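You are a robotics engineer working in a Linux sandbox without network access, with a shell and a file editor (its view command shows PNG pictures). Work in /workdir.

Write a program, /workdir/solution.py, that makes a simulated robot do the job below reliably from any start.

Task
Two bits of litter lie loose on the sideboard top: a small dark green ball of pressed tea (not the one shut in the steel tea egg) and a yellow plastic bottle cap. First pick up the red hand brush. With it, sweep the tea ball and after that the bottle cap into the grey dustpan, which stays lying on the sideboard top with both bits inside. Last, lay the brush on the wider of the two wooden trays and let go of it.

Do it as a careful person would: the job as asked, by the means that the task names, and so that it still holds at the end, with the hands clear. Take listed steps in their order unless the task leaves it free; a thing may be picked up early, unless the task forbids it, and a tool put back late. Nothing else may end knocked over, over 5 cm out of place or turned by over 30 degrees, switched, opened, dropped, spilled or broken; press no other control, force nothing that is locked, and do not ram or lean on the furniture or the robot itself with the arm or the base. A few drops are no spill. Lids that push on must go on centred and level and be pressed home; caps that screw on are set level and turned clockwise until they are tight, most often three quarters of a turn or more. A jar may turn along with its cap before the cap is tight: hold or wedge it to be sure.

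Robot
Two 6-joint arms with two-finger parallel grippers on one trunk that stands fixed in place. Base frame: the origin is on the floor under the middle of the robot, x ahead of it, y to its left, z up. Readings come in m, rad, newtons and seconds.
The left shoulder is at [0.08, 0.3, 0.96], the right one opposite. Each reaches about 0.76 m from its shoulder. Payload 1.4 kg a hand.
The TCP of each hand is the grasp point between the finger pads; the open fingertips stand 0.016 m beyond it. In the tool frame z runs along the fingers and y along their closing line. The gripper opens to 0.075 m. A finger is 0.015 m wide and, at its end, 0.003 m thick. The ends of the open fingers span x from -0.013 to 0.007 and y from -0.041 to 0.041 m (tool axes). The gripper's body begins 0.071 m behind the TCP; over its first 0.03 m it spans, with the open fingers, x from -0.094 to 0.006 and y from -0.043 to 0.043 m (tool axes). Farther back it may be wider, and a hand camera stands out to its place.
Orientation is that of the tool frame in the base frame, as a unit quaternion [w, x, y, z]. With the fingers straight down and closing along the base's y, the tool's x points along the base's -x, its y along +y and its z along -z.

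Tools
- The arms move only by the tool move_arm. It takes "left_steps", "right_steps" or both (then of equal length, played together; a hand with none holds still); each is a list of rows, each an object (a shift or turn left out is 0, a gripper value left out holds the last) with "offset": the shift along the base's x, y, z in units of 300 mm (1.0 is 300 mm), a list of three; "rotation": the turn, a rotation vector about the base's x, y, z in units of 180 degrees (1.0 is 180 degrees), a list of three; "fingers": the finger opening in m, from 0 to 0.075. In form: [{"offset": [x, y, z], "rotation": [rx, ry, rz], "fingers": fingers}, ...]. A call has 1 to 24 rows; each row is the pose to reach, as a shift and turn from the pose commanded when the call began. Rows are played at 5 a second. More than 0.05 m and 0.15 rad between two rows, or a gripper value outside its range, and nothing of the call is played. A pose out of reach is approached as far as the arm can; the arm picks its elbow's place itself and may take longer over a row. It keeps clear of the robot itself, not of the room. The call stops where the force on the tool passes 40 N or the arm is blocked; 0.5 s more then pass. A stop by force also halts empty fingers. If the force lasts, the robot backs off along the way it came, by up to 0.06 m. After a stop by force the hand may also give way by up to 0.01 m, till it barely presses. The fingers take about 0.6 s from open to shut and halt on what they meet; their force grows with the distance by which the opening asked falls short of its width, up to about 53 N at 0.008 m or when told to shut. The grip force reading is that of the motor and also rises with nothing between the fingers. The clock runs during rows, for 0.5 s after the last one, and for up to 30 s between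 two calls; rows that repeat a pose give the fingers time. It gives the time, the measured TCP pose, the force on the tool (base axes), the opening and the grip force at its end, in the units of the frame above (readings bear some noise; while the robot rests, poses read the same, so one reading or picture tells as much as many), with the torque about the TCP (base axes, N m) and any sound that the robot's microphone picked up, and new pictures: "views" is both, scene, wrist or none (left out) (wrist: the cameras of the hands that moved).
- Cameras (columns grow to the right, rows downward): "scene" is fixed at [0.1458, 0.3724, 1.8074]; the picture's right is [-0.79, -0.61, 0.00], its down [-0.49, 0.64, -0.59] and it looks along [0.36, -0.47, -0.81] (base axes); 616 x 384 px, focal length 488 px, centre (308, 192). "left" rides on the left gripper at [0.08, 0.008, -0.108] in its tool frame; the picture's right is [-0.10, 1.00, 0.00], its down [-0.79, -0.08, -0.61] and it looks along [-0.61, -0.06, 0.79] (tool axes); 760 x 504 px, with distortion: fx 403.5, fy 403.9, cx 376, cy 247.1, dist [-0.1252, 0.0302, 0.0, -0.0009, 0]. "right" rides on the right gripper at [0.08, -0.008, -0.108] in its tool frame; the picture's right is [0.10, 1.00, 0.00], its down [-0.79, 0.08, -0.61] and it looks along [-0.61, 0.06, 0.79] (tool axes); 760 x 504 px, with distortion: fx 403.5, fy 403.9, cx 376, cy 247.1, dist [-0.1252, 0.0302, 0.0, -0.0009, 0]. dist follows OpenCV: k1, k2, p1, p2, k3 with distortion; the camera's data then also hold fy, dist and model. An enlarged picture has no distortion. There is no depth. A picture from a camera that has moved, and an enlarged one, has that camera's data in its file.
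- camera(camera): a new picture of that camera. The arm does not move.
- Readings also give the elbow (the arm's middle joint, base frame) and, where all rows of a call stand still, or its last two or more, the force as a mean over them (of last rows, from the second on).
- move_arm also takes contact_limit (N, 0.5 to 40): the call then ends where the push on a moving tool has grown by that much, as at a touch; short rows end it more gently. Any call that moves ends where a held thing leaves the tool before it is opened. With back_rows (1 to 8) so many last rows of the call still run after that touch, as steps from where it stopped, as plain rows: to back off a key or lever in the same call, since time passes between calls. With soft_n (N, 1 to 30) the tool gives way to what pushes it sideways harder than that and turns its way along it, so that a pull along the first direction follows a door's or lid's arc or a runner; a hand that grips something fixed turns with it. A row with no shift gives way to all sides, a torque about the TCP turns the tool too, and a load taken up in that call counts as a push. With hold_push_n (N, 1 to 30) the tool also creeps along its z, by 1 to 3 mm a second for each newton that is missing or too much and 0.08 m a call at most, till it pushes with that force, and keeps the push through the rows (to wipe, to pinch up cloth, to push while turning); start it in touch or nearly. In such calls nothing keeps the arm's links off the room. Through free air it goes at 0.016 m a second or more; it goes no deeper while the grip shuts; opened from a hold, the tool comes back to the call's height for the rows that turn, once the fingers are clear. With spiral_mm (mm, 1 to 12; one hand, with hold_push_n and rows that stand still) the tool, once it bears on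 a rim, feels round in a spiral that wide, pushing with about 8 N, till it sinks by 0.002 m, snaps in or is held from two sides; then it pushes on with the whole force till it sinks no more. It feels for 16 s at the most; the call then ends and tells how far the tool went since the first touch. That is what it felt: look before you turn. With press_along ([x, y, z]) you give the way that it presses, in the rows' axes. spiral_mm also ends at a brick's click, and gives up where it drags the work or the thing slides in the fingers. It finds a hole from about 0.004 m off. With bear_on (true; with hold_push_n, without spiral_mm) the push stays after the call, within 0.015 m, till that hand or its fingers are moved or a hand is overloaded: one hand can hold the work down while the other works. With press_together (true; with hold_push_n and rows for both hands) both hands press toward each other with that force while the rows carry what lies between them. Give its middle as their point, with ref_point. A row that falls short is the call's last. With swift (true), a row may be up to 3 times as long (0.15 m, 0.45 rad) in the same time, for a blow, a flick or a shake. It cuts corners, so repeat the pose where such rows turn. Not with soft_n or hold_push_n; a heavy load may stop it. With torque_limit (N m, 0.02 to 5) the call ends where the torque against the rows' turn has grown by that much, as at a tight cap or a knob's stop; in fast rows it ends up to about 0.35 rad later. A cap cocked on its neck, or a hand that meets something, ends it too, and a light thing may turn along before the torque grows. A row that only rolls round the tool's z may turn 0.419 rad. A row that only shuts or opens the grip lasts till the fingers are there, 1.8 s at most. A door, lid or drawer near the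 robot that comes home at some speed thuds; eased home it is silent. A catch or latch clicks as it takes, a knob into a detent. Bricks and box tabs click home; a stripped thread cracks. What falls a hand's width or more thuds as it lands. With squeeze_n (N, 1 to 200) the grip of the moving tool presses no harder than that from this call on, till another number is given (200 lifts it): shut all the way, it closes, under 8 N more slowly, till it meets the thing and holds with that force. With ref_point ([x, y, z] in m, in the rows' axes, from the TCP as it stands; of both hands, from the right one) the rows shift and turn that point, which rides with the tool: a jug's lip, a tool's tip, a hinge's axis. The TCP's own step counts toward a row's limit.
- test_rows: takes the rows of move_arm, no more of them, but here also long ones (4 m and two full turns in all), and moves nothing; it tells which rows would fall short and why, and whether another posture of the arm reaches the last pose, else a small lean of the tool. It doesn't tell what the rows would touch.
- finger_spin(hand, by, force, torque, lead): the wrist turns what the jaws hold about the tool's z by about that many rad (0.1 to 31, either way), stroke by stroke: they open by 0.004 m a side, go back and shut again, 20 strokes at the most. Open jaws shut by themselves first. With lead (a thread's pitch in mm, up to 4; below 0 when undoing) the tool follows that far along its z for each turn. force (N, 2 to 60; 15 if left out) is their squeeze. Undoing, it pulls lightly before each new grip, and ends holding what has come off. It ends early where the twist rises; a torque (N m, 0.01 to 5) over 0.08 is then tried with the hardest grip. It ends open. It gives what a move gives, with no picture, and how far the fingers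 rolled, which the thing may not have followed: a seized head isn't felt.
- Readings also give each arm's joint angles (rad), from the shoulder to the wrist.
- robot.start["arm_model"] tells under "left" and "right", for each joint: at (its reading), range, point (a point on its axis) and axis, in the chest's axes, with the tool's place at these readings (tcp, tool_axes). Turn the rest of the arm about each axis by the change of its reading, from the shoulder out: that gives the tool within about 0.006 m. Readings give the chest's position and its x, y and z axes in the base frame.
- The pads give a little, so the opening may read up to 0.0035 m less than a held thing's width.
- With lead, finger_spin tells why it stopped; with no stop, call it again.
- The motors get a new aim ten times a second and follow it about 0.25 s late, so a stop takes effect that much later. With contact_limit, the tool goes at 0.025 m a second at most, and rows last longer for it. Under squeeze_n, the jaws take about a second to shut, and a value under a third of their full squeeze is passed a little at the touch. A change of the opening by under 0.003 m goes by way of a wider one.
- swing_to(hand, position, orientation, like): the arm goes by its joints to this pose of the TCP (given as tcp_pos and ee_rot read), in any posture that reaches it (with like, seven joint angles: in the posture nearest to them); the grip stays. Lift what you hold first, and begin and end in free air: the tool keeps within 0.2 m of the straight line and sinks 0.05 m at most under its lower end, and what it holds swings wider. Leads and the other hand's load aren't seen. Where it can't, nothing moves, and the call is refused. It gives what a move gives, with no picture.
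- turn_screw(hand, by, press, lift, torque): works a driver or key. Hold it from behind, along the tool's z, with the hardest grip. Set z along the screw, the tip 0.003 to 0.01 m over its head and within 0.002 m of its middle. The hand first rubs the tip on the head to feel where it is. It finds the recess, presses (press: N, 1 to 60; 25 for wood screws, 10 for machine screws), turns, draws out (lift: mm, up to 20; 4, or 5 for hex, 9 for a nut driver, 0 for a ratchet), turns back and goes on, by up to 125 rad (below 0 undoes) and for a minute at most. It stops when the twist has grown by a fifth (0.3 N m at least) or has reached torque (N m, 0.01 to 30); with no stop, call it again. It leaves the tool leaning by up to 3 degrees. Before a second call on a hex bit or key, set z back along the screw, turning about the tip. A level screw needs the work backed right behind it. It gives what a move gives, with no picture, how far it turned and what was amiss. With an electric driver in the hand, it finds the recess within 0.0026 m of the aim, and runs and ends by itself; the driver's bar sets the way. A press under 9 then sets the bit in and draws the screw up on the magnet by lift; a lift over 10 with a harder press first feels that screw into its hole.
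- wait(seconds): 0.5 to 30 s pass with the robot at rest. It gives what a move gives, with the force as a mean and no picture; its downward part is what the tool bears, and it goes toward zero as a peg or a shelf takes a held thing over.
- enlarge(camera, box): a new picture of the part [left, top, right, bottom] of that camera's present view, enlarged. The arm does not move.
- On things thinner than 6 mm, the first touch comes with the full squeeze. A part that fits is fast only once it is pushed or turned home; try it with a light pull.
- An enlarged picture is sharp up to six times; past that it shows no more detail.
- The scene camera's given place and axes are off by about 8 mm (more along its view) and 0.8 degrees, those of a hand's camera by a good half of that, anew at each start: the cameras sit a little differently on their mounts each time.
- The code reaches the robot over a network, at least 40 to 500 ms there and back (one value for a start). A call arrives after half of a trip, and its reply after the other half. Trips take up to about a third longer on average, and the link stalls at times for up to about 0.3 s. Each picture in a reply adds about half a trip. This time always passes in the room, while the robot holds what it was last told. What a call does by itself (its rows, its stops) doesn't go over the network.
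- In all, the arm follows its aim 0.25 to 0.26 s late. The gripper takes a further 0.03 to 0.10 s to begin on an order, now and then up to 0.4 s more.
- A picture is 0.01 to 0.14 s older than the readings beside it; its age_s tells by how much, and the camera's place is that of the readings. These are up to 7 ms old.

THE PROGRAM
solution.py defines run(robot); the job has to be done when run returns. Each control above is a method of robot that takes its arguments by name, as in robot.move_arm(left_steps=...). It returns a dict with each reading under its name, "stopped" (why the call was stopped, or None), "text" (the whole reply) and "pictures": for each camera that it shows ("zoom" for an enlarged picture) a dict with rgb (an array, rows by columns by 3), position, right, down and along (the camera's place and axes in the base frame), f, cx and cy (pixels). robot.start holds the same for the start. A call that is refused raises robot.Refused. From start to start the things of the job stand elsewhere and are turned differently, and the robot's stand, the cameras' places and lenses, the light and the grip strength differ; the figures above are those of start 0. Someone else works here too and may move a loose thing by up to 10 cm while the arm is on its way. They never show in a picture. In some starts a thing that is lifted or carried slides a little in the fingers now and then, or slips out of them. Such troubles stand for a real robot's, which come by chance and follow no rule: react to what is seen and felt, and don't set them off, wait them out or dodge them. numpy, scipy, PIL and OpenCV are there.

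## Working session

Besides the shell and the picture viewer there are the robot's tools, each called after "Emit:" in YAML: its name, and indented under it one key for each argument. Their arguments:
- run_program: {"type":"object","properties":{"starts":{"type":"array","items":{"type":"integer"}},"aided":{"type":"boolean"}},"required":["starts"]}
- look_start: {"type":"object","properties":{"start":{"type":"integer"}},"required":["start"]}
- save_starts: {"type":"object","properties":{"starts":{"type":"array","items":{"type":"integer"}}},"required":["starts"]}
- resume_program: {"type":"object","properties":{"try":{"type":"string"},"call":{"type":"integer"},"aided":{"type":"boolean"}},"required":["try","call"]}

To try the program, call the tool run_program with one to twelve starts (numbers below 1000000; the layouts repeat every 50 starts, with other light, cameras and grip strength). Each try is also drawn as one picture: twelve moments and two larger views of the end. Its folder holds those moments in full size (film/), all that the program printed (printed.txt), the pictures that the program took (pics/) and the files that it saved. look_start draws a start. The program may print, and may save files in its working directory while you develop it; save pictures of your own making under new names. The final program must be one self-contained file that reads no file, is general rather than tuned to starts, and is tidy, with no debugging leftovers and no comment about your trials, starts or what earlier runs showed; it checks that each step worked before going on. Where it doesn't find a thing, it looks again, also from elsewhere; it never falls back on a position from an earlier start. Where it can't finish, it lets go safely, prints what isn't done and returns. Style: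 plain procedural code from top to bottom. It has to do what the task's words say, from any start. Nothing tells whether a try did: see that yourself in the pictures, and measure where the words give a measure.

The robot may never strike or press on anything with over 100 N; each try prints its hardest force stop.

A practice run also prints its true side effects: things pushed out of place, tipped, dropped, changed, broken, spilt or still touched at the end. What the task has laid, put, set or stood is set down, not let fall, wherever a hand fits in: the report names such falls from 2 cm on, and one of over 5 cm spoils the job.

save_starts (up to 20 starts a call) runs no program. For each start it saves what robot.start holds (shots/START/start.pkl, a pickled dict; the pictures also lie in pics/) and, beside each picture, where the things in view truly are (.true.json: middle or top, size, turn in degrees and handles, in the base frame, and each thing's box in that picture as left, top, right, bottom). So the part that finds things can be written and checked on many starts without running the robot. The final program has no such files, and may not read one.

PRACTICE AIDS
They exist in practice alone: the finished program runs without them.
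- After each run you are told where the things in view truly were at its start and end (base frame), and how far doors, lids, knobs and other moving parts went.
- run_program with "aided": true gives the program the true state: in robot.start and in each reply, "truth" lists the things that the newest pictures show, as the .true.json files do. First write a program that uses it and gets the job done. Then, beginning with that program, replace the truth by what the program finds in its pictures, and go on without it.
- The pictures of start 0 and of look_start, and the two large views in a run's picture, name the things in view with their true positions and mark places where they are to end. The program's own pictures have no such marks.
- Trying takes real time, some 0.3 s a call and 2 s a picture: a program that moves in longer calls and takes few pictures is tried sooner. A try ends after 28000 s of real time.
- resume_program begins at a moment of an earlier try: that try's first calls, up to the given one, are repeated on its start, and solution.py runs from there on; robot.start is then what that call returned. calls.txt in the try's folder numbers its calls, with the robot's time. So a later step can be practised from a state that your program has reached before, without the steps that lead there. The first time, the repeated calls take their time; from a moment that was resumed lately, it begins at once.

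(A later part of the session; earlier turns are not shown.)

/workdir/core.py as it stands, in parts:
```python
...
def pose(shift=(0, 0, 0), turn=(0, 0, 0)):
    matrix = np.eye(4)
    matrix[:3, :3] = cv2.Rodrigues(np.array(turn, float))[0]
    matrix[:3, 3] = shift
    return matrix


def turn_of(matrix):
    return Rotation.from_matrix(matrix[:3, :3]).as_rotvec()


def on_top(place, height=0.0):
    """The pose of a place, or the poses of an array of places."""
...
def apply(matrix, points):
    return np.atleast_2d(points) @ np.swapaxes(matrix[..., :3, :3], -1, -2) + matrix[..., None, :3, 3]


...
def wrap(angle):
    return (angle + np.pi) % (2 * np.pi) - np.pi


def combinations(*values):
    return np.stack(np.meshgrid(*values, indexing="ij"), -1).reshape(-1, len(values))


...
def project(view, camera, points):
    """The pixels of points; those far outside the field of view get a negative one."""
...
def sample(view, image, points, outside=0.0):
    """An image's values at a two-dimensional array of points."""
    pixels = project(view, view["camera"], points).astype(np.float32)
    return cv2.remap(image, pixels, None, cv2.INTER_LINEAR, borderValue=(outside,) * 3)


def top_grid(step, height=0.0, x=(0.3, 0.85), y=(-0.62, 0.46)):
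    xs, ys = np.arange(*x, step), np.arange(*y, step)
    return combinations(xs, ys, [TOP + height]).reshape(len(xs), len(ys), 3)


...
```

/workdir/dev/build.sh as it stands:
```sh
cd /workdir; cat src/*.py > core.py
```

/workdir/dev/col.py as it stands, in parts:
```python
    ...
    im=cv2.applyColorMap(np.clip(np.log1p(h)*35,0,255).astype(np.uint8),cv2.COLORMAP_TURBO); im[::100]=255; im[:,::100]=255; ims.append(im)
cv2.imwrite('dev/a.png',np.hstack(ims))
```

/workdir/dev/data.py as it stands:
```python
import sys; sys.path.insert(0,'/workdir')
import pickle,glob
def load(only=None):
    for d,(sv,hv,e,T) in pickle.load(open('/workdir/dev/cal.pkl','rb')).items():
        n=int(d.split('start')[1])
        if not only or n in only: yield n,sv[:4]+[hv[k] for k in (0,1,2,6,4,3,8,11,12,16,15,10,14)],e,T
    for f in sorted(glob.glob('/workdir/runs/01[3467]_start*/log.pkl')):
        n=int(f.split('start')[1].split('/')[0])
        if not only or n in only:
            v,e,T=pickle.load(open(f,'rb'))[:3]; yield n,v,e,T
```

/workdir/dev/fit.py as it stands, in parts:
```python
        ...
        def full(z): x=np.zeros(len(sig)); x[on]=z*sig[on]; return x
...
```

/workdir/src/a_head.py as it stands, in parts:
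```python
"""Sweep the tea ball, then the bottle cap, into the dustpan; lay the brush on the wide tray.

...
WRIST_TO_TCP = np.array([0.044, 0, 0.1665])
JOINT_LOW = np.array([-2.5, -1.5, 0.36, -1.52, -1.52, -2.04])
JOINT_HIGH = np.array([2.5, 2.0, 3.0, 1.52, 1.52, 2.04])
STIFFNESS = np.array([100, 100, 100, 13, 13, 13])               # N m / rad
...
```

View /workdir/dev/a.jpg

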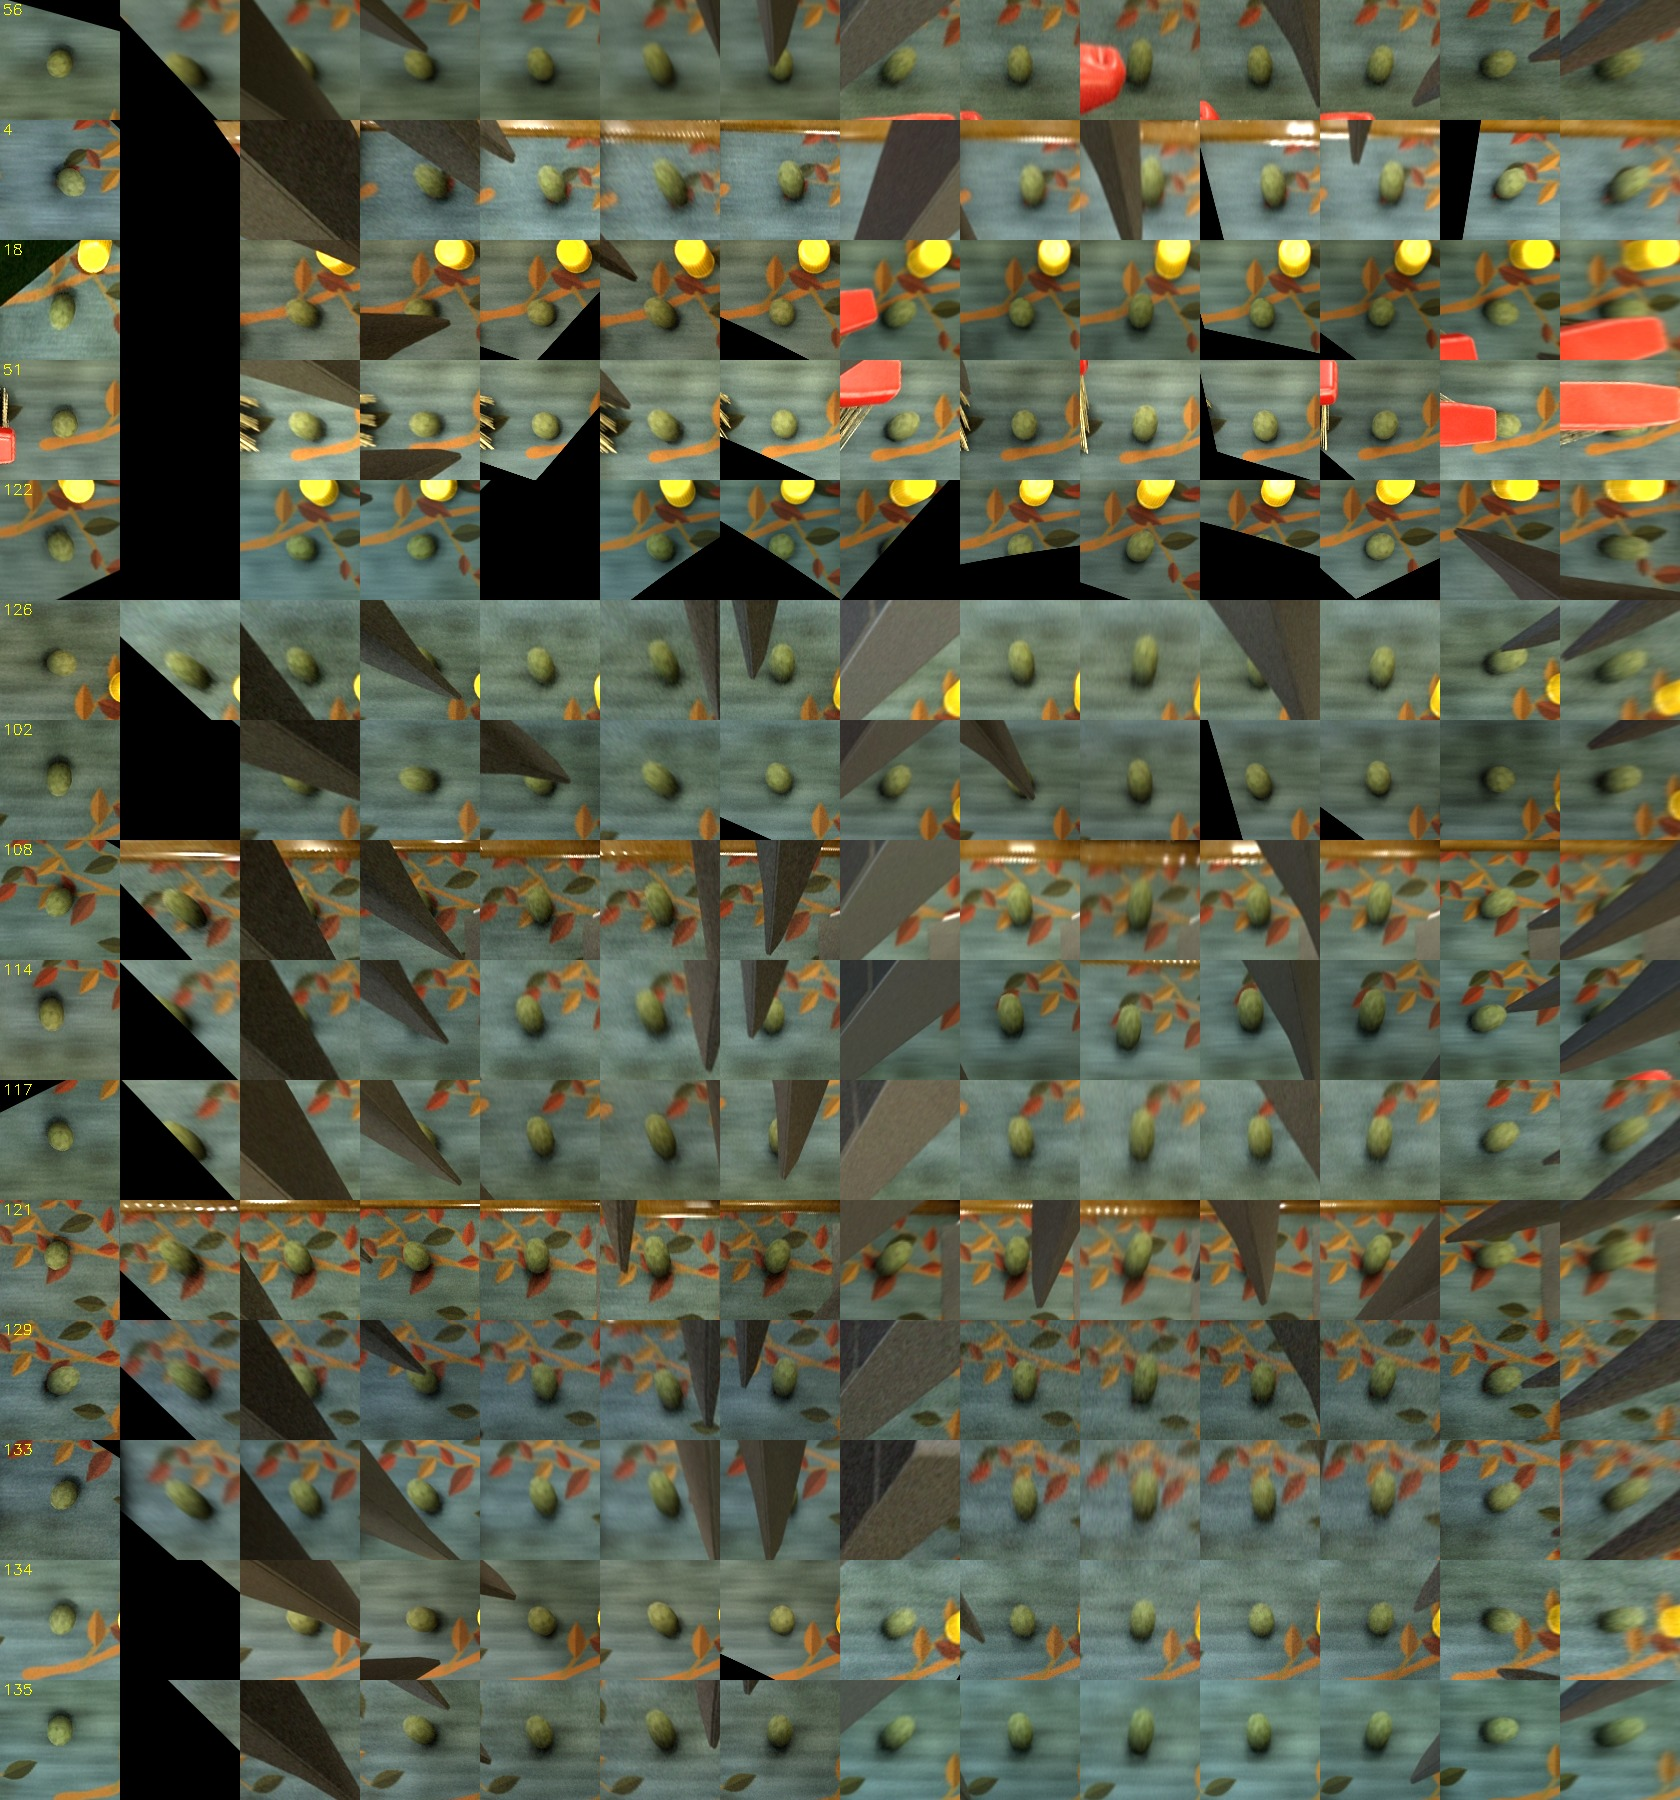

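```bash
cd /workdir; python - <<'EOF'
s=open('src/a_head.py').read()
s=s.replace("JOINT_LOW = np.array([-2.5, -1.5, 0.36, -1.52, -1.52, -2.04])","JOINT_LOW = np.array([-2.5, -1.5, 0.56, -1.49, -1.49, -2.02])")
s=s.replace("JOINT_HIGH = np.array([2.5, 2.0, 3.0, 1.52, 1.52, 2.04])","JOINT_HIGH = np.array([2.5, 2.0, 3.0, 1.49, 1.49, 2.02])")
s+='''
# The brush, from the point of the top under its middle, with x toward its head. Its red parts
# are given by cross-sections (x, half width, bottom, top).
BRUSH_PARTS = [[(-0.021, 0.017, 0.053, 0.069), (0.107, 0.017, 0.053, 0.069), (0.137, 0.013, 0.053, 0.069)],
               [(-0.142, 0.008, 0.062, 0.075), (-0.136, 0.0115, 0.058, 0.078), (0.005, 0.0115, 0.058, 0.078)]]
HANDLE_HEIGHT = 0.068
BRISTLES = (-0.012, 0.14, 0.024)                # from x, to x, half width

# The dustpan, from the middle of its lip's edge, with x out of its mouth.
PAN_LIP, PAN_DEPTH, PAN_HANDLE, PAN_HALF, PAN_HEIGHT = 0.048, 0.217, 0.343, 0.1215, 0.052

TRAYS = {"wide tray": (0.15, 0.094), "narrow tray": (0.15, 0.07)}       # half length, half width
TRAY_RIM, TRAY_FLOOR = 0.018, 0.008
BIT_RADIUS = {"tea ball": 0.013, "bottle cap": 0.016}
'''
open('src/a_head.py','w').write(s)
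EOF
cat > src/c_vision.py <<'EOF'


# ---------------------------------------------------------------- finding things in views

def ramp(values, zero, one):
    return np.clip((values - zero) / (one - zero), 0, 1)


def teal_of(views):
    """The colour that the top's paint has in one camera's views."""
    grid = top_grid(0.01, 0, (0.4, 0.72), (-0.1, 0.3))
    rgb = np.concatenate([sample(view, view["rgb"], grid).reshape(-1, 3) for view in views]).astype(np.float32)
    red, green, blue = rgb.T
    return np.median(rgb[(green > red) & (blue > 0.65 * green) & (green > 15)], axis=0)


def add_colours(view, teal):
    """Give a view one image for each thing, telling how like that thing each pixel is."""
    rgb = cv2.GaussianBlur(view["rgb"].astype(np.float32), (0, 0), 1.0)
    red, green, blue = np.moveaxis(np.log(rgb / teal + 0.05), -1, 0)
    redness, yellowness = red - green, green - blue
    view["brush"] = ramp(redness, 0.3, 0.6) * ramp(0.45 * redness - yellowness, 0.05, 0.25) * ramp(red, 0.1, 0.6)
    view["dustpan"] = ramp(np.minimum(red, blue), 0.2, 1.0)
    view["tray"] = ramp(red, 0.3, 1.0) * ramp(yellowness, 0.6, 0.9) * ramp(redness, 0.45, 0.6)
    view["bottle cap"] = ramp(green, 0.6, 0.9) * ramp(yellowness, 0.45, 0.75) * ramp(abs(redness - 0.38), 0.22, 0.14)
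    view["tea ball"] = (ramp(yellowness - redness, 0.1, 0.28) * ramp(abs(redness - 0.1), 0.25, 0.15)
                        * ramp(green, -0.4, 0.05) * ramp(green, 0.9, 0.7))
    view["grey"] = ramp(np.hypot(redness - 0.2, yellowness - 0.05), 0.25, 0.15) * ramp(redness, 0.04, 0.1)
    view["wood"] = ramp(yellowness, 0.3, 0.7)


def find_bit(views, name):
    """The place of the spot of a bit's colour and size that the views show best."""
    grid = top_grid(0.002, 0.011, y=(-0.55, 0.3))
    distance = 0.002 * np.hypot(*np.mgrid[-16:17, -16:17])
    core, ring = distance < 0.65 * BIT_RADIUS[name], abs(distance - 1.9 * BIT_RADIUS[name]) < 0.002
    spot = (core / core.sum() - ring / ring.sum()).astype(np.float32)
    scores = np.array([cv2.filter2D(sample(view, view[name], grid), -1, spot) for view in views])
    total = cv2.GaussianBlur(np.sum(np.maximum(scores, 0) ** 4, axis=0) ** 0.25, (0, 0), 1)
    best = np.unravel_index(np.argmax(total), total.shape)
    DBG['s']=total[best]; DBG['t']=total
    return np.r_[grid[best][:2], 0] if total[best] > 0.5 else None


def edges_along(corners, spacing=0.02):
    """Points along a line that has a thing on its left, and the ways out of the thing there."""
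    points, ways = [], []
    for start, end in zip(np.array(corners[:-1]), np.array(corners[1:])):
        length = np.linalg.norm((end - start)[:2])
        count = int(length / spacing) + 1
        points += [start + (end - start) * (k + 0.5) / count for k in range(count)]
        ways += [np.cross(end - start, [0, 0, 1]) / length] * count
    return np.stack([points, ways], 1)


def tray_outline(name, count=32):
    angles = np.linspace(0, 2 * np.pi, count + 1)
    circle = np.c_[np.cos(angles), np.sin(angles)]
    return np.c_[np.sign(circle) * abs(circle) ** 0.7 * TRAYS[name], np.full(count + 1, TRAY_RIM)]


def edges_of(name):
    if name in TRAYS:
        return edges_along(tray_outline(name), 0.1)
    if name == "brush":
        half = [(-0.142, 0.012, 0.068), (-0.02, 0.014, 0.068), (0.0, 0.018, 0.062), (0.137, 0.017, 0.062)]
        return edges_along([(x, -y, z) for x, y, z in half] + half[::-1] + [(-0.142, -0.012, 0.068)])
    half = [(-PAN_HANDLE, 0.013, 0.054), (-PAN_DEPTH, 0.013, 0.048), (-PAN_DEPTH, PAN_HALF, PAN_HEIGHT),
            (-0.165, PAN_HALF, PAN_HEIGHT), (-PAN_LIP, PAN_HALF, 0.018)]
    return np.concatenate([edges_along([(x, -y, z) for x, y, z in half], 0.03), edges_along(half[::-1], 0.03),
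                           edges_along([(-PAN_LIP, -0.11, 0.007), (-PAN_LIP, 0.11, 0.007)], 0.016)])


def edge_contrast(views, name, places, gap):
    """For each place and view, how much more the inside of a thing's outline is like it than the outside."""
    edges = edges_of(name)
    pairs = np.concatenate([edges[:, 0] - gap * edges[:, 1], edges[:, 0] + gap * edges[:, 1]])
    points = apply(on_top(places), pairs)
    colour = "tray" if name in TRAYS else name
    signs = np.repeat([1, -1], len(edges)) / len(edges)
    return np.array([sample(view, view[colour], points) @ signs for view in views]).T


def find_outline(views, name):
    """The place where the outline of the brush, the dustpan or a tray fits the views best."""
    edges, step = edges_of(name), 0.005
    grid = top_grid(step, edges[:, 0, 2].mean(), (0.15, 1.1), (-0.75, 0.65))
    colour = "tray" if name in TRAYS else name
    above = np.sqrt(np.sum([sample(view, view[colour], grid) ** 2 for view in views], axis=0))
    guesses = []
    for yaw in np.arange(-np.pi, np.pi, 0.1):
        kernel = np.zeros((161, 161), np.float32)
        for sign in (1, -1):
            cells = apply(on_top([0, 0, yaw]), edges[:, 0] - sign * 0.012 * edges[:, 1]) / step + 80.5
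            np.add.at(kernel, tuple(cells[:, :2].astype(int).T), sign)
        scores = cv2.filter2D(cv2.blur(above, (3, 3)), -1, kernel, borderType=cv2.BORDER_CONSTANT)
        guesses.append(np.r_[grid[np.unravel_index(np.argmax(scores), scores.shape)][:2], yaw])
    places = np.array(guesses)
    for gap, kept in ((0.016, 64), (0.012, 16), (0.008, 8), (0.005, 2), (0.003, 1), (0.002, 1)):
        steps = combinations(*[np.linspace(-gap, gap, 5)] * 3) * [1, 1, 5]
        places = (places[:kept, None] + steps).reshape(-1, 3)
        scores = edge_contrast(views, name, places, max(gap, 0.003))
        places = places[np.argsort(-np.sum(scores * abs(scores), 1))]
    DBG['s']=edge_contrast(views, name, places[:1], 0.006)[0]
    return places[0] if edge_contrast(views, name, places[:1], 0.006).max() > 0.25 else None


def brush_corners():
    """The corners of each red part, with its long edges bevelled."""
    return [np.array([(x, side * y, z) for x, half, low, high in part for side in (1, -1)
                      for y, z in ((half - 0.004, low), (half, low + 0.004), (half, high - 0.004), (half - 0.004, high))])
            for part in BRUSH_PARTS]


def red_outline(view, brush):
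    """Pixels on the outline of the red near a guess of the brush, and whether a hand may hide more there."""
    near = np.zeros(view["brush"].shape, np.uint8)
    corners = project(view, view["camera"], apply(brush, combinations(np.linspace(-0.16, 0.16, 17), [-0.035, 0.035], [0.035, 0.1])))
    if np.sum(corners[:, 0] != -100) < 3:
        return np.zeros((0, 2)), np.zeros(0, bool)
    cv2.fillConvexPoly(near, cv2.convexHull(corners[corners[:, 0] != -100].astype(np.int32)), 1)
    red = cv2.morphologyEx((view["brush"] > 0.5).astype(np.uint8), cv2.MORPH_OPEN, np.ones((3, 3)))
    lines = cv2.findContours(red * near, cv2.RETR_EXTERNAL, cv2.CHAIN_APPROX_NONE)[0]
    pixels = np.concatenate([np.zeros((0, 2), int)] + [line[:, 0] for line in lines if cv2.contourArea(line) > 150])
    pixels = pixels[::len(pixels) // 150 + 1]
    hiding = np.pad(((view["grey"] > 0.5) | (near == 0))[1:-1, 1:-1], 1, constant_values=True)
    return pixels, cv2.dilate(hiding.astype(np.uint8), np.ones((7, 7)))[pixels[:, 1], pixels[:, 0]] > 0


def outside(pixels, corners):
    """How far pixels lie outside the convex hull of some corners."""
    hull = corners[cv2.convexHull(corners.astype(np.float32), returnPoints=False)[:, 0]]
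    sides = np.roll(hull, -1, 0) - hull
    normals = sides[:, ::-1] * [1, -1] / (np.linalg.norm(sides, axis=1, keepdims=True) + 1e-9)
    return np.max(pixels @ normals.T - np.sum(hull * normals, 1), axis=1)


def fit_brush(views, brush, doubt, pivot=0.0):
    """Fit a guess of the brush's pose to its red outline; doubt is the likely shift and turn about
    a point of the handle. Returns the pose and how many pixels of the outline agree with it."""
    parts, centre = brush_corners(), np.array([pivot, 0, HANDLE_HEIGHT])
    outlines = [(view, *red_outline(view, brush)) for view in views]

    def moved(change):
        return brush @ pose(centre + (change * doubt)[:3], (change * doubt)[3:]) @ pose(-centre)

    def misfit(change):
        guess, misses = moved(change), [change]
        for view, pixels, hidden in outlines:
            miss = np.min([outside(pixels, project(view, view["camera"], apply(guess, part))) for part in parts], 0)
            distance = np.linalg.norm(apply(brush, centre) - view["camera"][:3, 3])
            misses.append(np.where(hidden & (miss < 0), 0.2, 1) * miss / (1 + 0.002 * view["lens"][0, 0] / distance))
        return np.concatenate(misses)

    fit = least_squares(misfit, np.zeros(6), loss="soft_l1", diff_step=None, max_nfev=20)
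    fit = least_squares(misfit, fit.x, loss="cauchy", max_nfev=20)
    DBG['o']=outlines
    return moved(fit.x), np.sum(abs(fit.fun[6:]) < 1.5), len(fit.fun)-6
DBG={}
EOF
bash dev/build.sh
cat > dev/t2.py <<'EOF'
import sys,time; sys.path.insert(0,'/workdir/dev')
from data import *
from core import *
import core
np.set_printoptions(suppress=True,precision=0,linewidth=200)
NM={'tea ball':'pressed tea nugget','bottle cap':'lid','brush':'hand brush','dustpan':'dustpan','wide tray':'wide wooden tray','narrow tray':'narrow wooden tray'}
def truth(T,name):
    if name=='narrow tray': c=T['lid']['centre']; return np.array([c[0]+.282,c[1]-.087,np.radians(-105)])
    t=T[NM[name]]; p=np.r_[t['centre'][:2],np.radians(t['yaw'])]
    if name=='dustpan': p[:2]+=0.1715*np.array([np.cos(p[2]),np.sin(p[2])])
    return p
def prep(V):
    for nm in('scene','left','right'):
        teal=teal_of([v for v in V if v['name']==nm])
        for v in V:
            if v['name']==nm: add_colours(v,teal)
if __name__=='__main__':
  for n,V,e,T in load():
    prep(V); out=[]
    for name in ('tea ball','bottle cap'):
        tr=truth(T,name); g=top_grid(0.002, 0.011, y=(-0.55, 0.3)); far=np.hypot(g[...,0]-tr[0],g[...,1]-tr[1])>0.035
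        s=[];f=[]
        for v in V[1:]:
            find_bit([v],name); s.append(DBG['t'][~far].max()*100); f.append(DBG['t'][far].max()*100)
        p=find_bit(V[1:],name)
        print(n,name[:3],np.array(s).astype(int),'false',int(max(f)),np.argmax(f),'all',int(DBG['s']*100),int(DBG['t'][far].max()*100),(p-tr)[:2]*1e3)
EOF
python dev/t2.py | sort -k2,2 -s
```

```text
56 bot [99 99 99 65 72 94 37 99 35 99 44 99 35 99 99 92] false 12 11 all 173 13 [-4.  0.]
4 bot [99 99 99  0 99 98 99 99 96 99 29 84 45 86 99 99] false 7 15 all 184 8 [ -4. -10.]
18 bot [99 99 99  0 45 87 98 99 98 99 36 89 69 79 99 99] false 14 15 all 179 14 [-12.  -2.]
51 bot [99 99 99 26 60 83  0 89 29 99 40 99 32 90 99 99] false 9 11 all 170 10 [-6. -6.]
122 bot [99 99 99  0 99 70  0 99 98 99 77 99 46 99 99 99] false 17 11 all 183 21 [-8. -2.]
126 bot [99 99 99 96 99 99 99 69 48 99 92 98 89 89 99 99] false 3 6 all 183 3 [-4. -4.]
102 bot [99 99 99  0 35 27 89 99 79 99 98 94 97 48 99 99] false 16 11 all 179 17 [0. 0.]
108 bot [99 99 99  0 99 41 72 99 87 99 97 88 94 35 99 99] false 15 15 all 181 15 [-2.  0.]
114 bot [99 99 99  0 36 82 98 99 96 99 30 99 42 70 99 99] false 39 11 all 175 39 [4. 8.]
117 bot [93 92 92 49 97 99 93 78 49 99 38 98 43  0 99 99] false 19 4 all 172 26 [ 4. -2.]
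121 bot [99 99 99  0 99 61 98 98 99 98 58 97 25 99 99 99] false 23 11 all 184 24 [4. 2.]
129 bot [99  0 99  0 99 28 98 99 53 99 93 82 83 57 99 98] false 24 15 all 175 24 [-2. -4.]
133 bot [99 99 99 19 10 98 99 77 37 99 99 99 99 63 99 99] false 32 11 all 182 32 [ 2. -4.]
134 bot [98 99 99  5 74 67 78 98 78 99 25 98 25 98 99 99] false 10 12 all 175 12 [ 0. -2.]
135 bot [98 99 99 66 99 99 42 99 98 99 67 99 79  0 99 99] false 12 12 all 182 13 [8. 0.]
56 tea [96 94 93 91 43 91 91 91 66 93 92 95 95 95 93 87] false 85 11 all 176 125 [-5.  1.]
4 tea [97  0 96  0  0 84 96 92 95  0 92 94 94 95 94 93] false 85 13 all 170 114 [ -4. -12.]
18 tea [95 92 94  0 96 80 95 94 95 96 90 92 96 85 97 80] false 84 13 all 178 117 [-11.  -2.]
51 tea [95 25 94  0 97 94 95 94 97 93 88 96 95 91 86 26] false 86 11 all 177 123 [-5. -5.]
122 tea [25 95 95  0 94 94  0 90 96  5 94 97 19 99  3 97] false 82 11 all 167 109 [-8. -2.]
126 tea [87  0 96 95 90 21 96 91 95  0 92 94 26 92 90 91] false 35 15 all 166 35 [-3. -3.]
102 tea [94  0 94  0 56 96 61 96 96 97 13 96 96 97 88 94] false 81 13 all 170 111 [0. 1.]
108 tea [92 93 95 93 21 10 91 93  6  0 90 84 90 89 81 16] false 85 13 all 162 114 [-4.  0.]
114 tea [91 94 94 39  5  1 92 90 76  0 89 86 89 86 84  5] false 83 10 all 150 106 [5. 9.]
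117 tea [91 94 93 74  0 27 91 89 44  0 90 93 93 91 91 89] false 48 6 all 164 59 [ 2. -1.]
121 tea [92 93 94 89 92 92 92 94 84 92 95 94  1 94 91 81] false 83 13 all 179 110 [3. 3.]
129 tea [89 87 89 92 76 59 91 91 93  0 94 94 93 96 97 14] false 82 11 all 168 119 [ 0. -5.]
133 tea [92 90 93 92 93 96 96 95  1  0 97 97 96 98 98 95] false 45 4 all 181 51 [ 4. -5.]
134 tea [86 87 86  0 87 85 74 94 96 95 90 93 93 89 89 89] false 85 13 all 170 119 [-1. -2.]
135 tea [90 94 96  0  0 90 85 87 85 88 88 85 89 87 89 87] false 64 11 all 167 70 [10.  1.]
```

```bash
cd /workdir; cat > dev/t3.py <<'EOF'
from t2 import *
P={0:[],1:[],2:[]}
for n,V,e,T in load():
    prep(V); teals={nm:teal_of([v for v in V if v['name']==nm]) for nm in('scene','left','right')}
    name='tea ball'
    tr=truth(T,name); g=top_grid(0.002, 0.011, y=(-0.55, 0.3)); far=np.hypot(g[...,0]-tr[0],g[...,1]-tr[1])>0.035
    for v in V[1:]:
        find_bit([v],name)
        for k,m in enumerate((~far,far)):
            t=DBG['t']*m; b=np.unravel_index(np.argmax(t),t.shape)
            if t[b]>0.5:
                c=g[b]; G=top_grid(0.001,0.011,(c[0]-.03,c[0]+.0305),(c[1]-.03,c[1]+.0305)); d=np.hypot(G[...,0]-c[0],G[...,1]-c[1])
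                rgb=sample(v,v['rgb'].astype(np.float32),G)/teals[v['name']]+.05
                r,gr,bl=np.log(rgb[d<0.007].mean(0)); sur=np.log(np.percentile(rgb[d>0.02][:,1],60))
                P[k].append((r-gr,gr-bl,gr,gr-sur,*(c[:2]-truth(T,'bottle cap')[:2]),sample(v,v[name],G)[d<.0115].mean()))
np.set_printoptions(precision=2)
for k in (0,1): print(np.percentile(P[k],[0,2,10,50,90,98,100],axis=0).T)
EOF
python dev/t3.py
```

```text
[[ 0.09  0.09  0.11  0.12  0.14  0.15  0.15]
 [ 0.35  0.37  0.4   0.46  0.5   0.52  0.54]
 [ 0.01  0.05  0.13  0.22  0.29  0.32  0.37]
 [-0.05  0.04  0.09  0.18  0.27  0.35  0.43]
 [-0.07 -0.07 -0.07  0.08  0.14  0.15  0.15]
 [-0.01 -0.01 -0.    0.06  0.09  0.11  0.11]
 [ 0.4   0.57  0.77  0.86  0.93  0.95  0.99]]
[[-0.    0.08  0.11  0.13  0.15  0.16  0.18]
 [ 0.81  0.86  1.09  1.44  1.79  1.98  2.1 ]
 [ 0.    0.35  0.41  0.51  0.6   0.73  0.78]
 [-0.77 -0.17  0.03  0.24  0.41  0.54  0.66]
 [ 0.27  0.28  0.28  0.29  0.3   0.32  0.33]
 [-0.09 -0.06 -0.05 -0.03 -0.03 -0.02 -0.01]
 [ 0.3   0.42  0.46  0.74  0.88  0.89  0.92]]
```

```bash
cd /workdir; python - <<'EOF'
s=open('src/c_vision.py').read()
s=s.replace('''(ramp(yellowness - redness, 0.1, 0.28) * ramp(abs(redness - 0.1), 0.25, 0.15)
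                        * ramp(green, -0.4, 0.05) * ramp(green, 0.9, 0.7))''','''(ramp(abs(yellowness - redness - 0.38), 0.28, 0.12) * ramp(abs(redness - 0.12), 0.2, 0.1)
                        * ramp(abs(green - 0.3), 0.7, 0.3))''')
s=s.replace("ramp(abs(redness - 0.38), 0.22, 0.14)","ramp(abs(redness - 0.4), 0.22, 0.15)")
open('src/c_vision.py','w').write(s)
EOF
bash dev/build.sh; python dev/t2.py | sort -k2,2 -s | sed 's/\[.*\] false/false/' | tr '\n' ';'; echo
cat > dev/t4.py <<'EOF'
from t2 import *
for n,V,e,T in load():
    prep(V); off=find_bit(V[1:],'bottle cap')-truth(T,'bottle cap'); off[2]=0
    for name in ('brush','dustpan','wide tray','narrow tray'):
        tr=truth(T,name)+off; o=[]
        for vs in (V[1:4],V[4:10],V[10:]):
            t=time.time(); p=find_outline(vs,name)
            if p is None: o.append('None %d'%(DBG['s'].max()*100)); continue
            d=p-tr; d[2]=wrap(2*d[2])/2 if 'tray' in name else wrap(d[2])
            o.append('%4d %4d %5.1f s%d'%(d[0]*1e3,d[1]*1e3,np.degrees(d[2]),DBG['s'].max()*100))
        print(name[:4],'%3d'%n,' | '.join(o),'%.1f'%(time.time()-t))
EOF
python dev/t4.py | sort -k1,1 -s
```

```text
56 bot false 9 11 all 173 10 [-4.  0.];4 bot false 5 11 all 184 5 [ -4. -10.];18 bot false 10 15 all 179 10 [-12.  -2.];51 bot false 7 11 all 170 7 [-6. -6.];122 bot false 14 11 all 183 17 [-8. -2.];126 bot false 3 6 all 183 3 [-4. -4.];102 bot false 12 11 all 179 13 [0. 0.];108 bot false 11 15 all 181 11 [-2.  0.];114 bot false 34 11 all 175 34 [4. 8.];117 bot false 16 12 all 172 22 [ 4. -2.];121 bot false 19 11 all 184 20 [4. 2.];129 bot false 20 15 all 175 21 [-2. -4.];133 bot false 27 11 all 182 27 [ 2. -4.];134 bot false 8 9 all 175 8 [ 0. -2.];135 bot false 11 12 all 182 11 [8. 0.];56 tea false 34 13 all 181 41 [-5.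  1.];4 tea false 28 13 all 175 34 [ -4. -12.];18 tea false 29 13 all 181 34 [-11.  -2.];51 tea false 35 8 all 182 43 [-5. -5.];122 tea false 25 15 all 169 27 [-8. -2.];126 tea false 32 3 all 172 32 [-3. -3.];102 tea false 26 8 all 173 33 [0. 1.];108 tea false 27 13 all 168 32 [-4.  0.];114 tea false 33 8 all 156 35 [5. 9.];117 tea false 28 4 all 170 28 [ 4. -1.];121 tea false 34 8 all 184 36 [3. 3.];129 tea false 34 2 all 173 43 [ 0. -5.];133 tea false 34 12 all 184 34 [ 4. -5.];134 tea false 37 8 all 177 40 [-1. -2.];135 tea false 19 15 all 176 19 [10.  1.];
brus  56    3    3  -1.8 s96 |   -3    0   0.0 s96 |   -2    3   0.2 s88 1.1
brus   4   11    0   0.6 s73 |   25 -147 169.0 s31 |    4   -1  -2.1 s85 0.8
brus  18    7   -6  -0.6 s47 |   -1  -13  -1.6 s46 |   -2   -1  -1.9 s99 0.9
brus  51    5   -1   1.1 s96 |    0  -20  -0.9 s96 |    0   -1  -0.9 s68 0.8
brus 122    8   -1   1.4 s93 |   -2  -29 179.0 s63 |    0    0  -1.1 s97 1.0
brus 126   -4    9 -177.8 s59 |    2  -17  -4.2 s46 |   -4    7  -2.0 s60 1.0
brus 102    1   -2   2.6 s56 |   -6  -30  -0.1 s94 |   -1    1  -0.8 s96 1.0
brus 108   12  -11   1.8 s56 |   -2  -14  -1.5 s84 |   -1   -1  -1.5 s84 1.0
brus 114    1    3  -1.0 s70 |    0    0 -176.7 s37 |    5   -1  -1.2 s86 0.7
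brus 117    2    3  -0.9 s78 |   -3    0   1.1 s88 |   -4    3   1.8 s90 0.6
brus 121   12    1  -2.6 s69 |    0   -1   0.6 s57 |   -2    1   0.5 s47 0.7
brus 129    0    0   0.1 s97 |   -6  -35  -1.7 s60 |   -2    1  -1.2 s87 0.8
brus 133    8  -11 -177.5 s66 |    1  -21  -0.5 s71 |    3    2  -0.3 s82 0.7
brus 134   -1   -4   2.0 s76 |   34   48 -169.9 s70 |   -5    0  -0.1 s69 0.6
brus 135    4   -8   1.7 s70 |   -1  -19  -1.0 s83 |    0    0  -0.8 s90 0.6
dust  56    0   -1  -0.1 s45 |   -6    0   0.3 s38 | None 23 1.1
dust   4    0    0  -0.7 s37 |   -7    0  -0.3 s30 |   -5    1   0.1 s40 1.3
dust  18    4    0  -1.1 s40 |   -6    0   0.9 s43 |   -5    2   1.2 s45 1.0
dust  51    0    0  -0.3 s35 |   -5    0   0.4 s40 | None 23 0.8
dust 122    0    1  -0.4 s38 |   -3   -1  -0.5 s34 |   -2    4  -0.1 s37 1.0
dust 126    1    1  -0.1 s44 |   -9    0   0.9 s32 | None 20 1.1
dust 102    4    1  -0.4 s48 |   -4    1   0.6 s38 |   -4    3   0.7 s43 1.3
dust 108   57  -35  -2.3 s50 |   51  -37  -1.9 s46 | None 24 1.1
dust 114    4    2   0.2 s39 |   -1    0   0.2 s49 |    0   13   0.2 s37 0.8
dust 117    0    3   0.0 s43 |   -7    1   0.7 s48 |  525 -108 -23.9 s26 0.8
dust 121    4    0  -0.1 s42 |   -4    3   0.9 s43 |  502 -143 -23.3 s28 0.8
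dust 129    1   -3  -0.1 s41 |   -1   -1  -0.1 s35 |    0    5   0.1 s34 1.0
dust 133    3   -1  -0.4 s50 |   -5    0   0.3 s43 |   -4    2   0.7 s43 1.1
dust 134   52   32   0.3 s44 |   46   31   0.7 s40 |  555 -120 -21.8 s29 0.7
dust 135    1    0  -0.3 s40 |   -6   -1   0.3 s37 |  566  -94 -29.3 s27 0.8
narr  56 None 17 |  -75  366  49.5 s42 |  -79  366  50.5 s49 1.0
narr   4 None 19 | -115  400   5.4 s56 |  -92  397  -8.7 s32 1.0
narr  18 -128  376 -65.4 s33 |   -3    0  -0.0 s45 |   -3    0   0.4 s37 1.0
narr  51 -102  371  13.9 s25 |    0   -1  -0.7 s46 |    0    0   0.3 s52 1.0
narr 122 -139  437  17.7 s38 | -147  436  12.4 s46 |   -2    0   0.1 s50 1.0
narr 126 -102  439  27.6 s52 | -165  397  72.2 s26 | -132  428  40.2 s29 1.0
narr 102  -96  333 -75.8 s39 | -100  332 -75.3 s40 |  -98  333 -76.5 s40 1.0
narr 108 -221  430 -64.5 s36 |   -4    1  -0.5 s39 | -206  392 -65.8 s44 0.9
narr 114  -79  443  -5.8 s43 |  -99  449  10.9 s41 | -104  462 -18.4 s45 0.6
narr 117 -146  436  -4.8 s46 | -145  442  -7.9 s36 |   -4    3   1.0 s42 0.7
narr 121 -138  351 -56.4 s33 | -127  341 -48.2 s45 | -129  342 -48.2 s51 0.7
narr 129  -88  436 -33.0 s43 |    0    1  -1.2 s47 |  -85  433 -32.9 s45 0.7
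narr 133 -127  267 -68.7 s38 | -129  267 -68.8 s61 | -132  287 -84.5 s42 0.7
narr 134  -55  341 -22.9 s36 |  -58  343 -19.4 s44 |  -63  346 -17.9 s37 0.6
narr 135 -108  438 -36.4 s32 |  -94  431 -25.2 s52 | -127  462 -25.3 s34 0.6
wide  56    1    1   0.3 s27 |    0    0   0.4 s63 |    0    0   0.1 s72 0.9
wide   4    5    0  -0.6 s33 |    3   -1  -2.4 s46 |    3   -1  -1.5 s54 1.0
wide  18   -3   10  11.9 s26 |    0    0  -0.5 s38 |    0    0   0.4 s75 1.0
wide  51 None 24 |    2    0   0.5 s48 |    2    0   0.0 s62 1.0
wide 122    3    0  -0.3 s53 |    1   -2   0.5 s86 |    1    1  -0.1 s53 1.0
wide 126    2    6   0.5 s82 |   -5    2   2.6 s39 |   -2    5  -4.2 s46 0.9
wide 102    0    0   1.0 s75 |    1    0   0.2 s58 |    0    0  -0.2 s60 1.1
wide 108    1   -3   0.5 s55 |    3   -5  -3.4 s47 |    0    0   0.7 s62 0.9
wide 114    1    1   0.2 s70 |    2    0  -0.5 s41 |    5    2  -4.5 s47 0.6
wide 117    0    1   0.5 s60 |    0    0  -0.8 s48 |   -3    1  -1.0 s54 0.6
wide 121    0    0   0.8 s74 |    0    0   0.3 s70 |    0    0   0.1 s87 0.6
wide 129   -1    4   0.7 s82 |    1    5   0.3 s55 |    0    2   0.3 s44 0.6
wide 133    4    0   0.2 s69 |    4    0  -1.1 s53 |    3    0  -0.9 s64 0.9
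wide 134    0    1   0.4 s70 |   -1    0   0.9 s67 |   -3    0   0.4 s61 0.6
wide 135    1    0   0.1 s66 |    1    0  -0.7 s46 |   -3    3   2.2 s56 0.6
```

```bash
cd /workdir; cat > dev/t5.py <<'EOF'
from t2 import *
rows=[]
for n,V,e,T in load([56,51,126]):
    prep(V); off=find_bit(V[1:],'bottle cap')-truth(T,'bottle cap'); off[2]=0
    tr=truth(T,'dustpan')+off; r=[]
    for v in (V[2],V[5]):
        im=v['rgb'].copy()
        for p in project(v,v['camera'],apply(on_top(tr),edges_of('dustpan')[:,0])): cv2.circle(im,tuple(np.round(p).astype(int).tolist()),1,(255,0,255),-1)
        r.append(cv2.resize(im,(616,400)))
    r.append(cv2.resize((np.dstack([V[1]['tray'],V[1]['dustpan'],V[1]['brush']])*255).astype(np.uint8),(616,400)))
    rows.append(np.hstack(r))
cv2.imwrite('dev/a.png',np.vstack(rows)[...,::-1])
EOF
python dev/t5.py
```

```text
(no output)
```

View /workdir/dev/a.png

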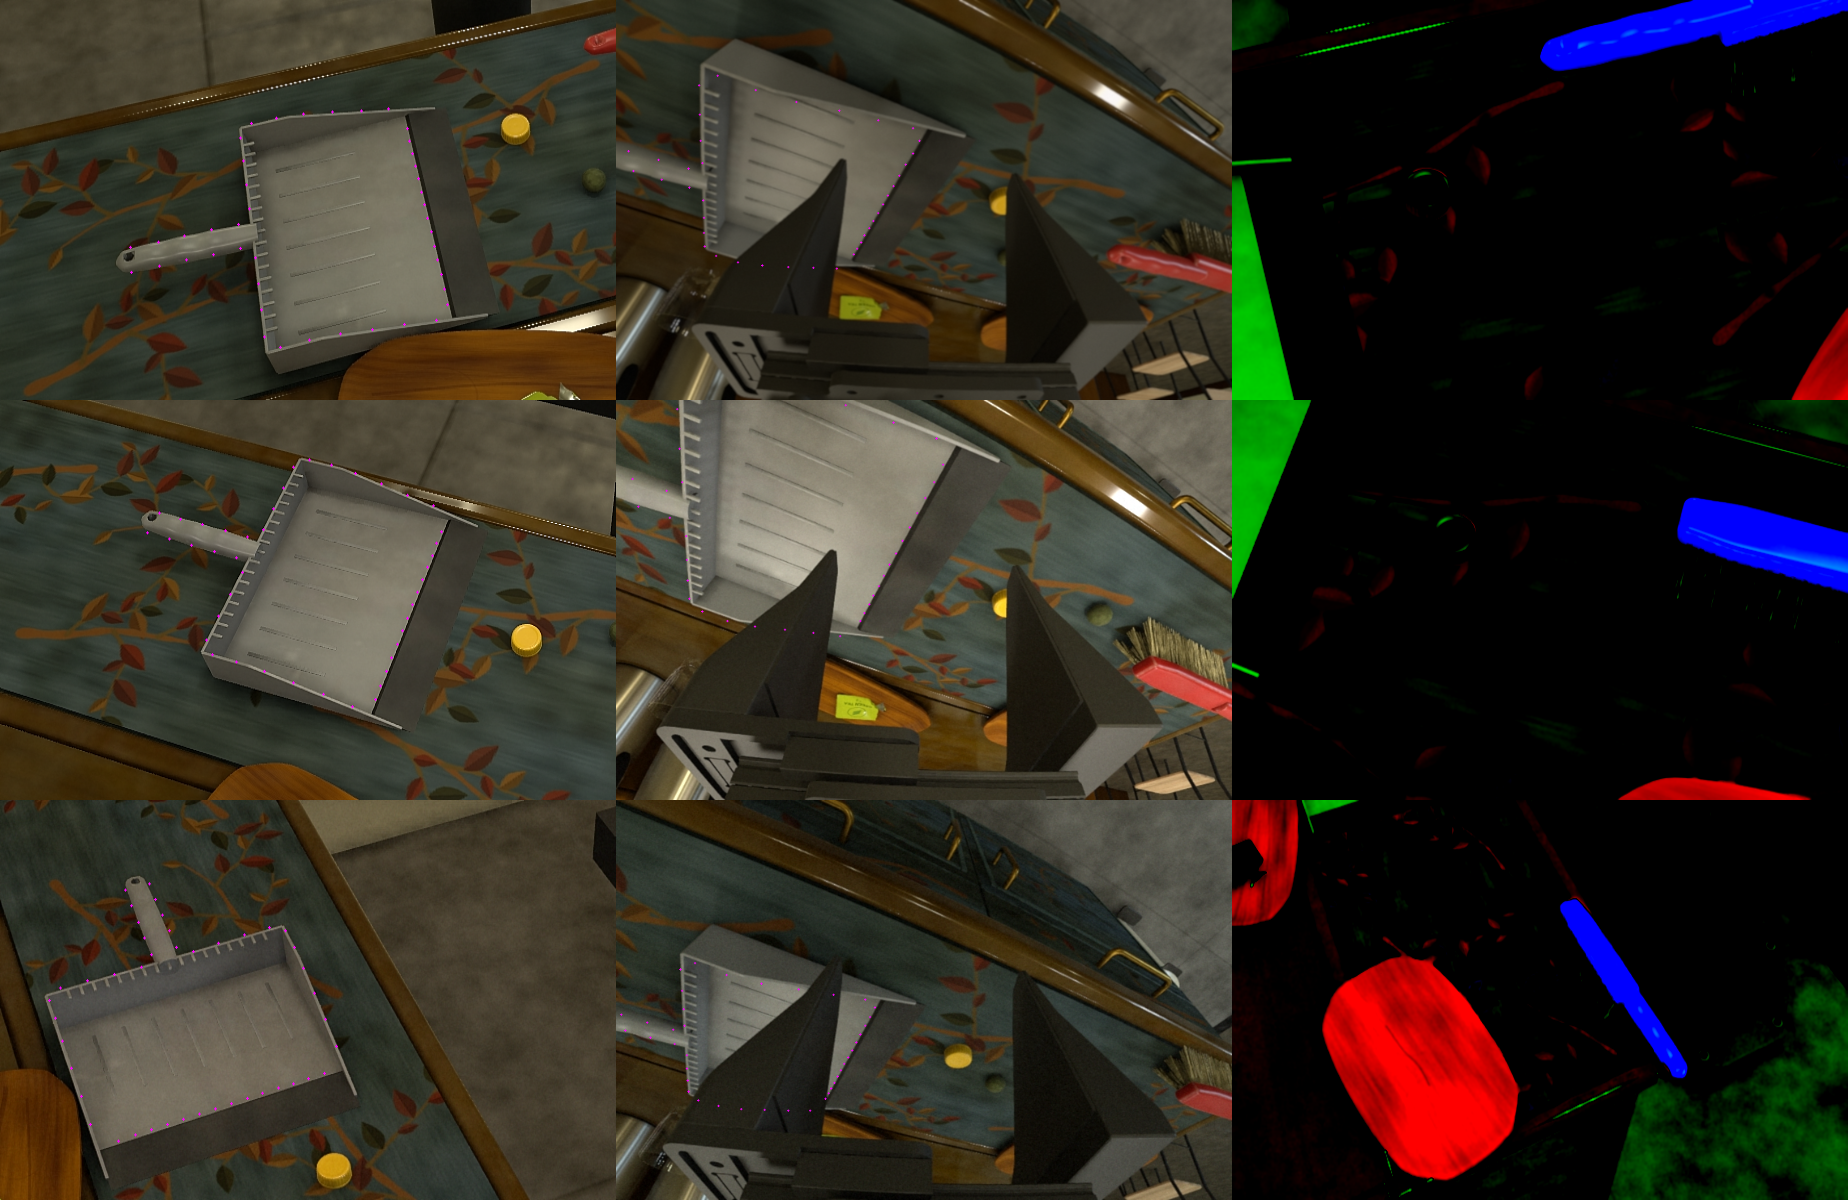

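```bash
cd /workdir; cat > dev/t6.py <<'EOF'
from t2 import *
np.set_printoptions(precision=1)
data=[]; pans=[]
for n,V,e,T in load([56,4,51,126,102,117,121,133,135,114]):
    prep(V); off=(find_bit(V[1:],'bottle cap')-truth(T,'bottle cap')+find_bit(V[1:],'tea ball')-truth(T,'tea ball'))/2; off[2]=0
    vs=[V[k] for k in (1,3,7,10,11,12,15,16)]
    B=on_top(truth(T,'brush')+off); t=time.time()
    B2,g,m=fit_brush(vs,B,np.array([.01,.01,.003,.03,.03,.05]))
    d=np.linalg.inv(B)@B2; print(n,d[:3,3]*1e3,np.degrees(turn_of(d)),g,m,round(time.time()-t,1))
    B2=B2@pose([-d[0,3],0,-d[2,3]*0])
    data+=[({k:v[k] for k in('camera','lens','dist')},p[~h],B2) for v,p,h in DBG['o'] if (~h).sum()>10]
    pans.append(([{k:v[k] for k in('camera','lens','dist','dustpan')} for v in (V[2],V[4],V[5],V[9],V[15])],truth(T,'dustpan')+off))
def parts(x):
    x=x/1e3
    return [[(x[0],x[1],x[2],x[3]),(0.107,x[1],x[2],x[3]),(x[4],x[5],x[2],x[3])],[(x[6],x[7],x[8],x[9]),(-0.13,x[10],x[11],x[12]),(-0.07,x[13],x[14],x[15]),(0.005,x[16],x[17],x[18])]]
x0=np.array([-21,17,53,69,137,13,-142,8,62,75,11.5,58,78,11.5,58,78,11.5,58,78.])
def f(x):
    core.BRUSH_PARTS=parts(x); P=core.brush_corners(); r=[(x-x0)/2]
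    for v,p,B in data:
        r.append(np.min([outside(p,project(v,v['camera'],apply(B,q))) for q in P],0)/(1+0.002*v['lens'][0,0]/np.linalg.norm(B[:3,3]-v['camera'][:3,3])))
    return np.concatenate(r)
print(np.median(abs(f(x0)))); r=least_squares(f,x0,loss='cauchy',f_scale=.5,max_nfev=15,diff_step=1e-3); print(np.median(abs(r.fun)),[np.array(p)*1e3 for p in parts(r.x)])
def sc(): return np.mean([edge_contrast(v,'dustpan',p[None],0.002).mean() for v,p in pans])*100
for k,vals in (('PAN_HEIGHT',(.044,.046,.048,.05,.052)),('PAN_HALF',(.118,.12,.1215,.123,.125)),('PAN_DEPTH',(.213,.215,.217,.219,.221)),('PAN_LIP',(.044,.046,.048,.05))):
    s=[]
    for x in vals: setattr(core,k,x); s.append(sc())
    setattr(core,k,vals[np.argmax(s)]); print(k,vals,np.array(s))
EOF
python dev/t6.py
```

```text
56 [ 3.2 -1.4 -6.6] [-1.8  1.1 -0.3] 1060 1077 0.2
4 [  1.5 -30.4   8.7] [-36.9  -0.7   0.7] 614 742 0.2
51 [-0.   2.2 -6.6] [ 1.   1.  -0.2] 995 1097 0.2
126 [-1.9  3.3 -5.4] [6.1 0.4 0.6] 865 933 0.3
102 [ 3.1 -1.5 -4.5] [-1.2  0.3  1.4] 580 615 0.2
114 [10.6  2.5 -6.5] [ 1.7  1.  -0.4] 849 1027 0.2
117 [ 3.5 -0.9 -7. ] [-2.1  1.2  0.6] 1038 1087 0.2
121 [ 0.5  0.6 -7.3] [ 1.5  0.2 -0.2] 762 801 0.3
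133 [-2.3  0.9 -7.3] [-2.   1.  -0.4] 905 1039 0.2
135 [ 2.3  0.4 -6.8] [ 0.3  0.5 -0.3] 974 1070 0.3
0.4385345710167698
0.3264753198862346 [array([[-16.8,  17.6,  53.1,  67.9],
       [107. ,  17.6,  53.1,  67.9],
       [136.8,  13. ,  53.1,  67.9]]), array([[-141.7,    8. ,   63.2,   74.7],
       [-130. ,    9.9,   64.2,   78.7],
       [ -70. ,   11.1,   60. ,   77.5],
       [   5. ,    7.8,   52.8,   74.6]])]
PAN_HEIGHT (0.044, 0.046, 0.048, 0.05, 0.052) [18.3 19.  19.2 18.9 18.3]
PAN_HALF (0.118, 0.12, 0.1215, 0.123, 0.125) [16.8 17.2 19.2 21.3 21.2]
PAN_DEPTH (0.213, 0.215, 0.217, 0.219, 0.221) [15.7 17.8 21.3 20.7 18.1]
PAN_LIP (0.044, 0.046, 0.048, 0.05) [16.5 20.6 21.3 18.3]
```

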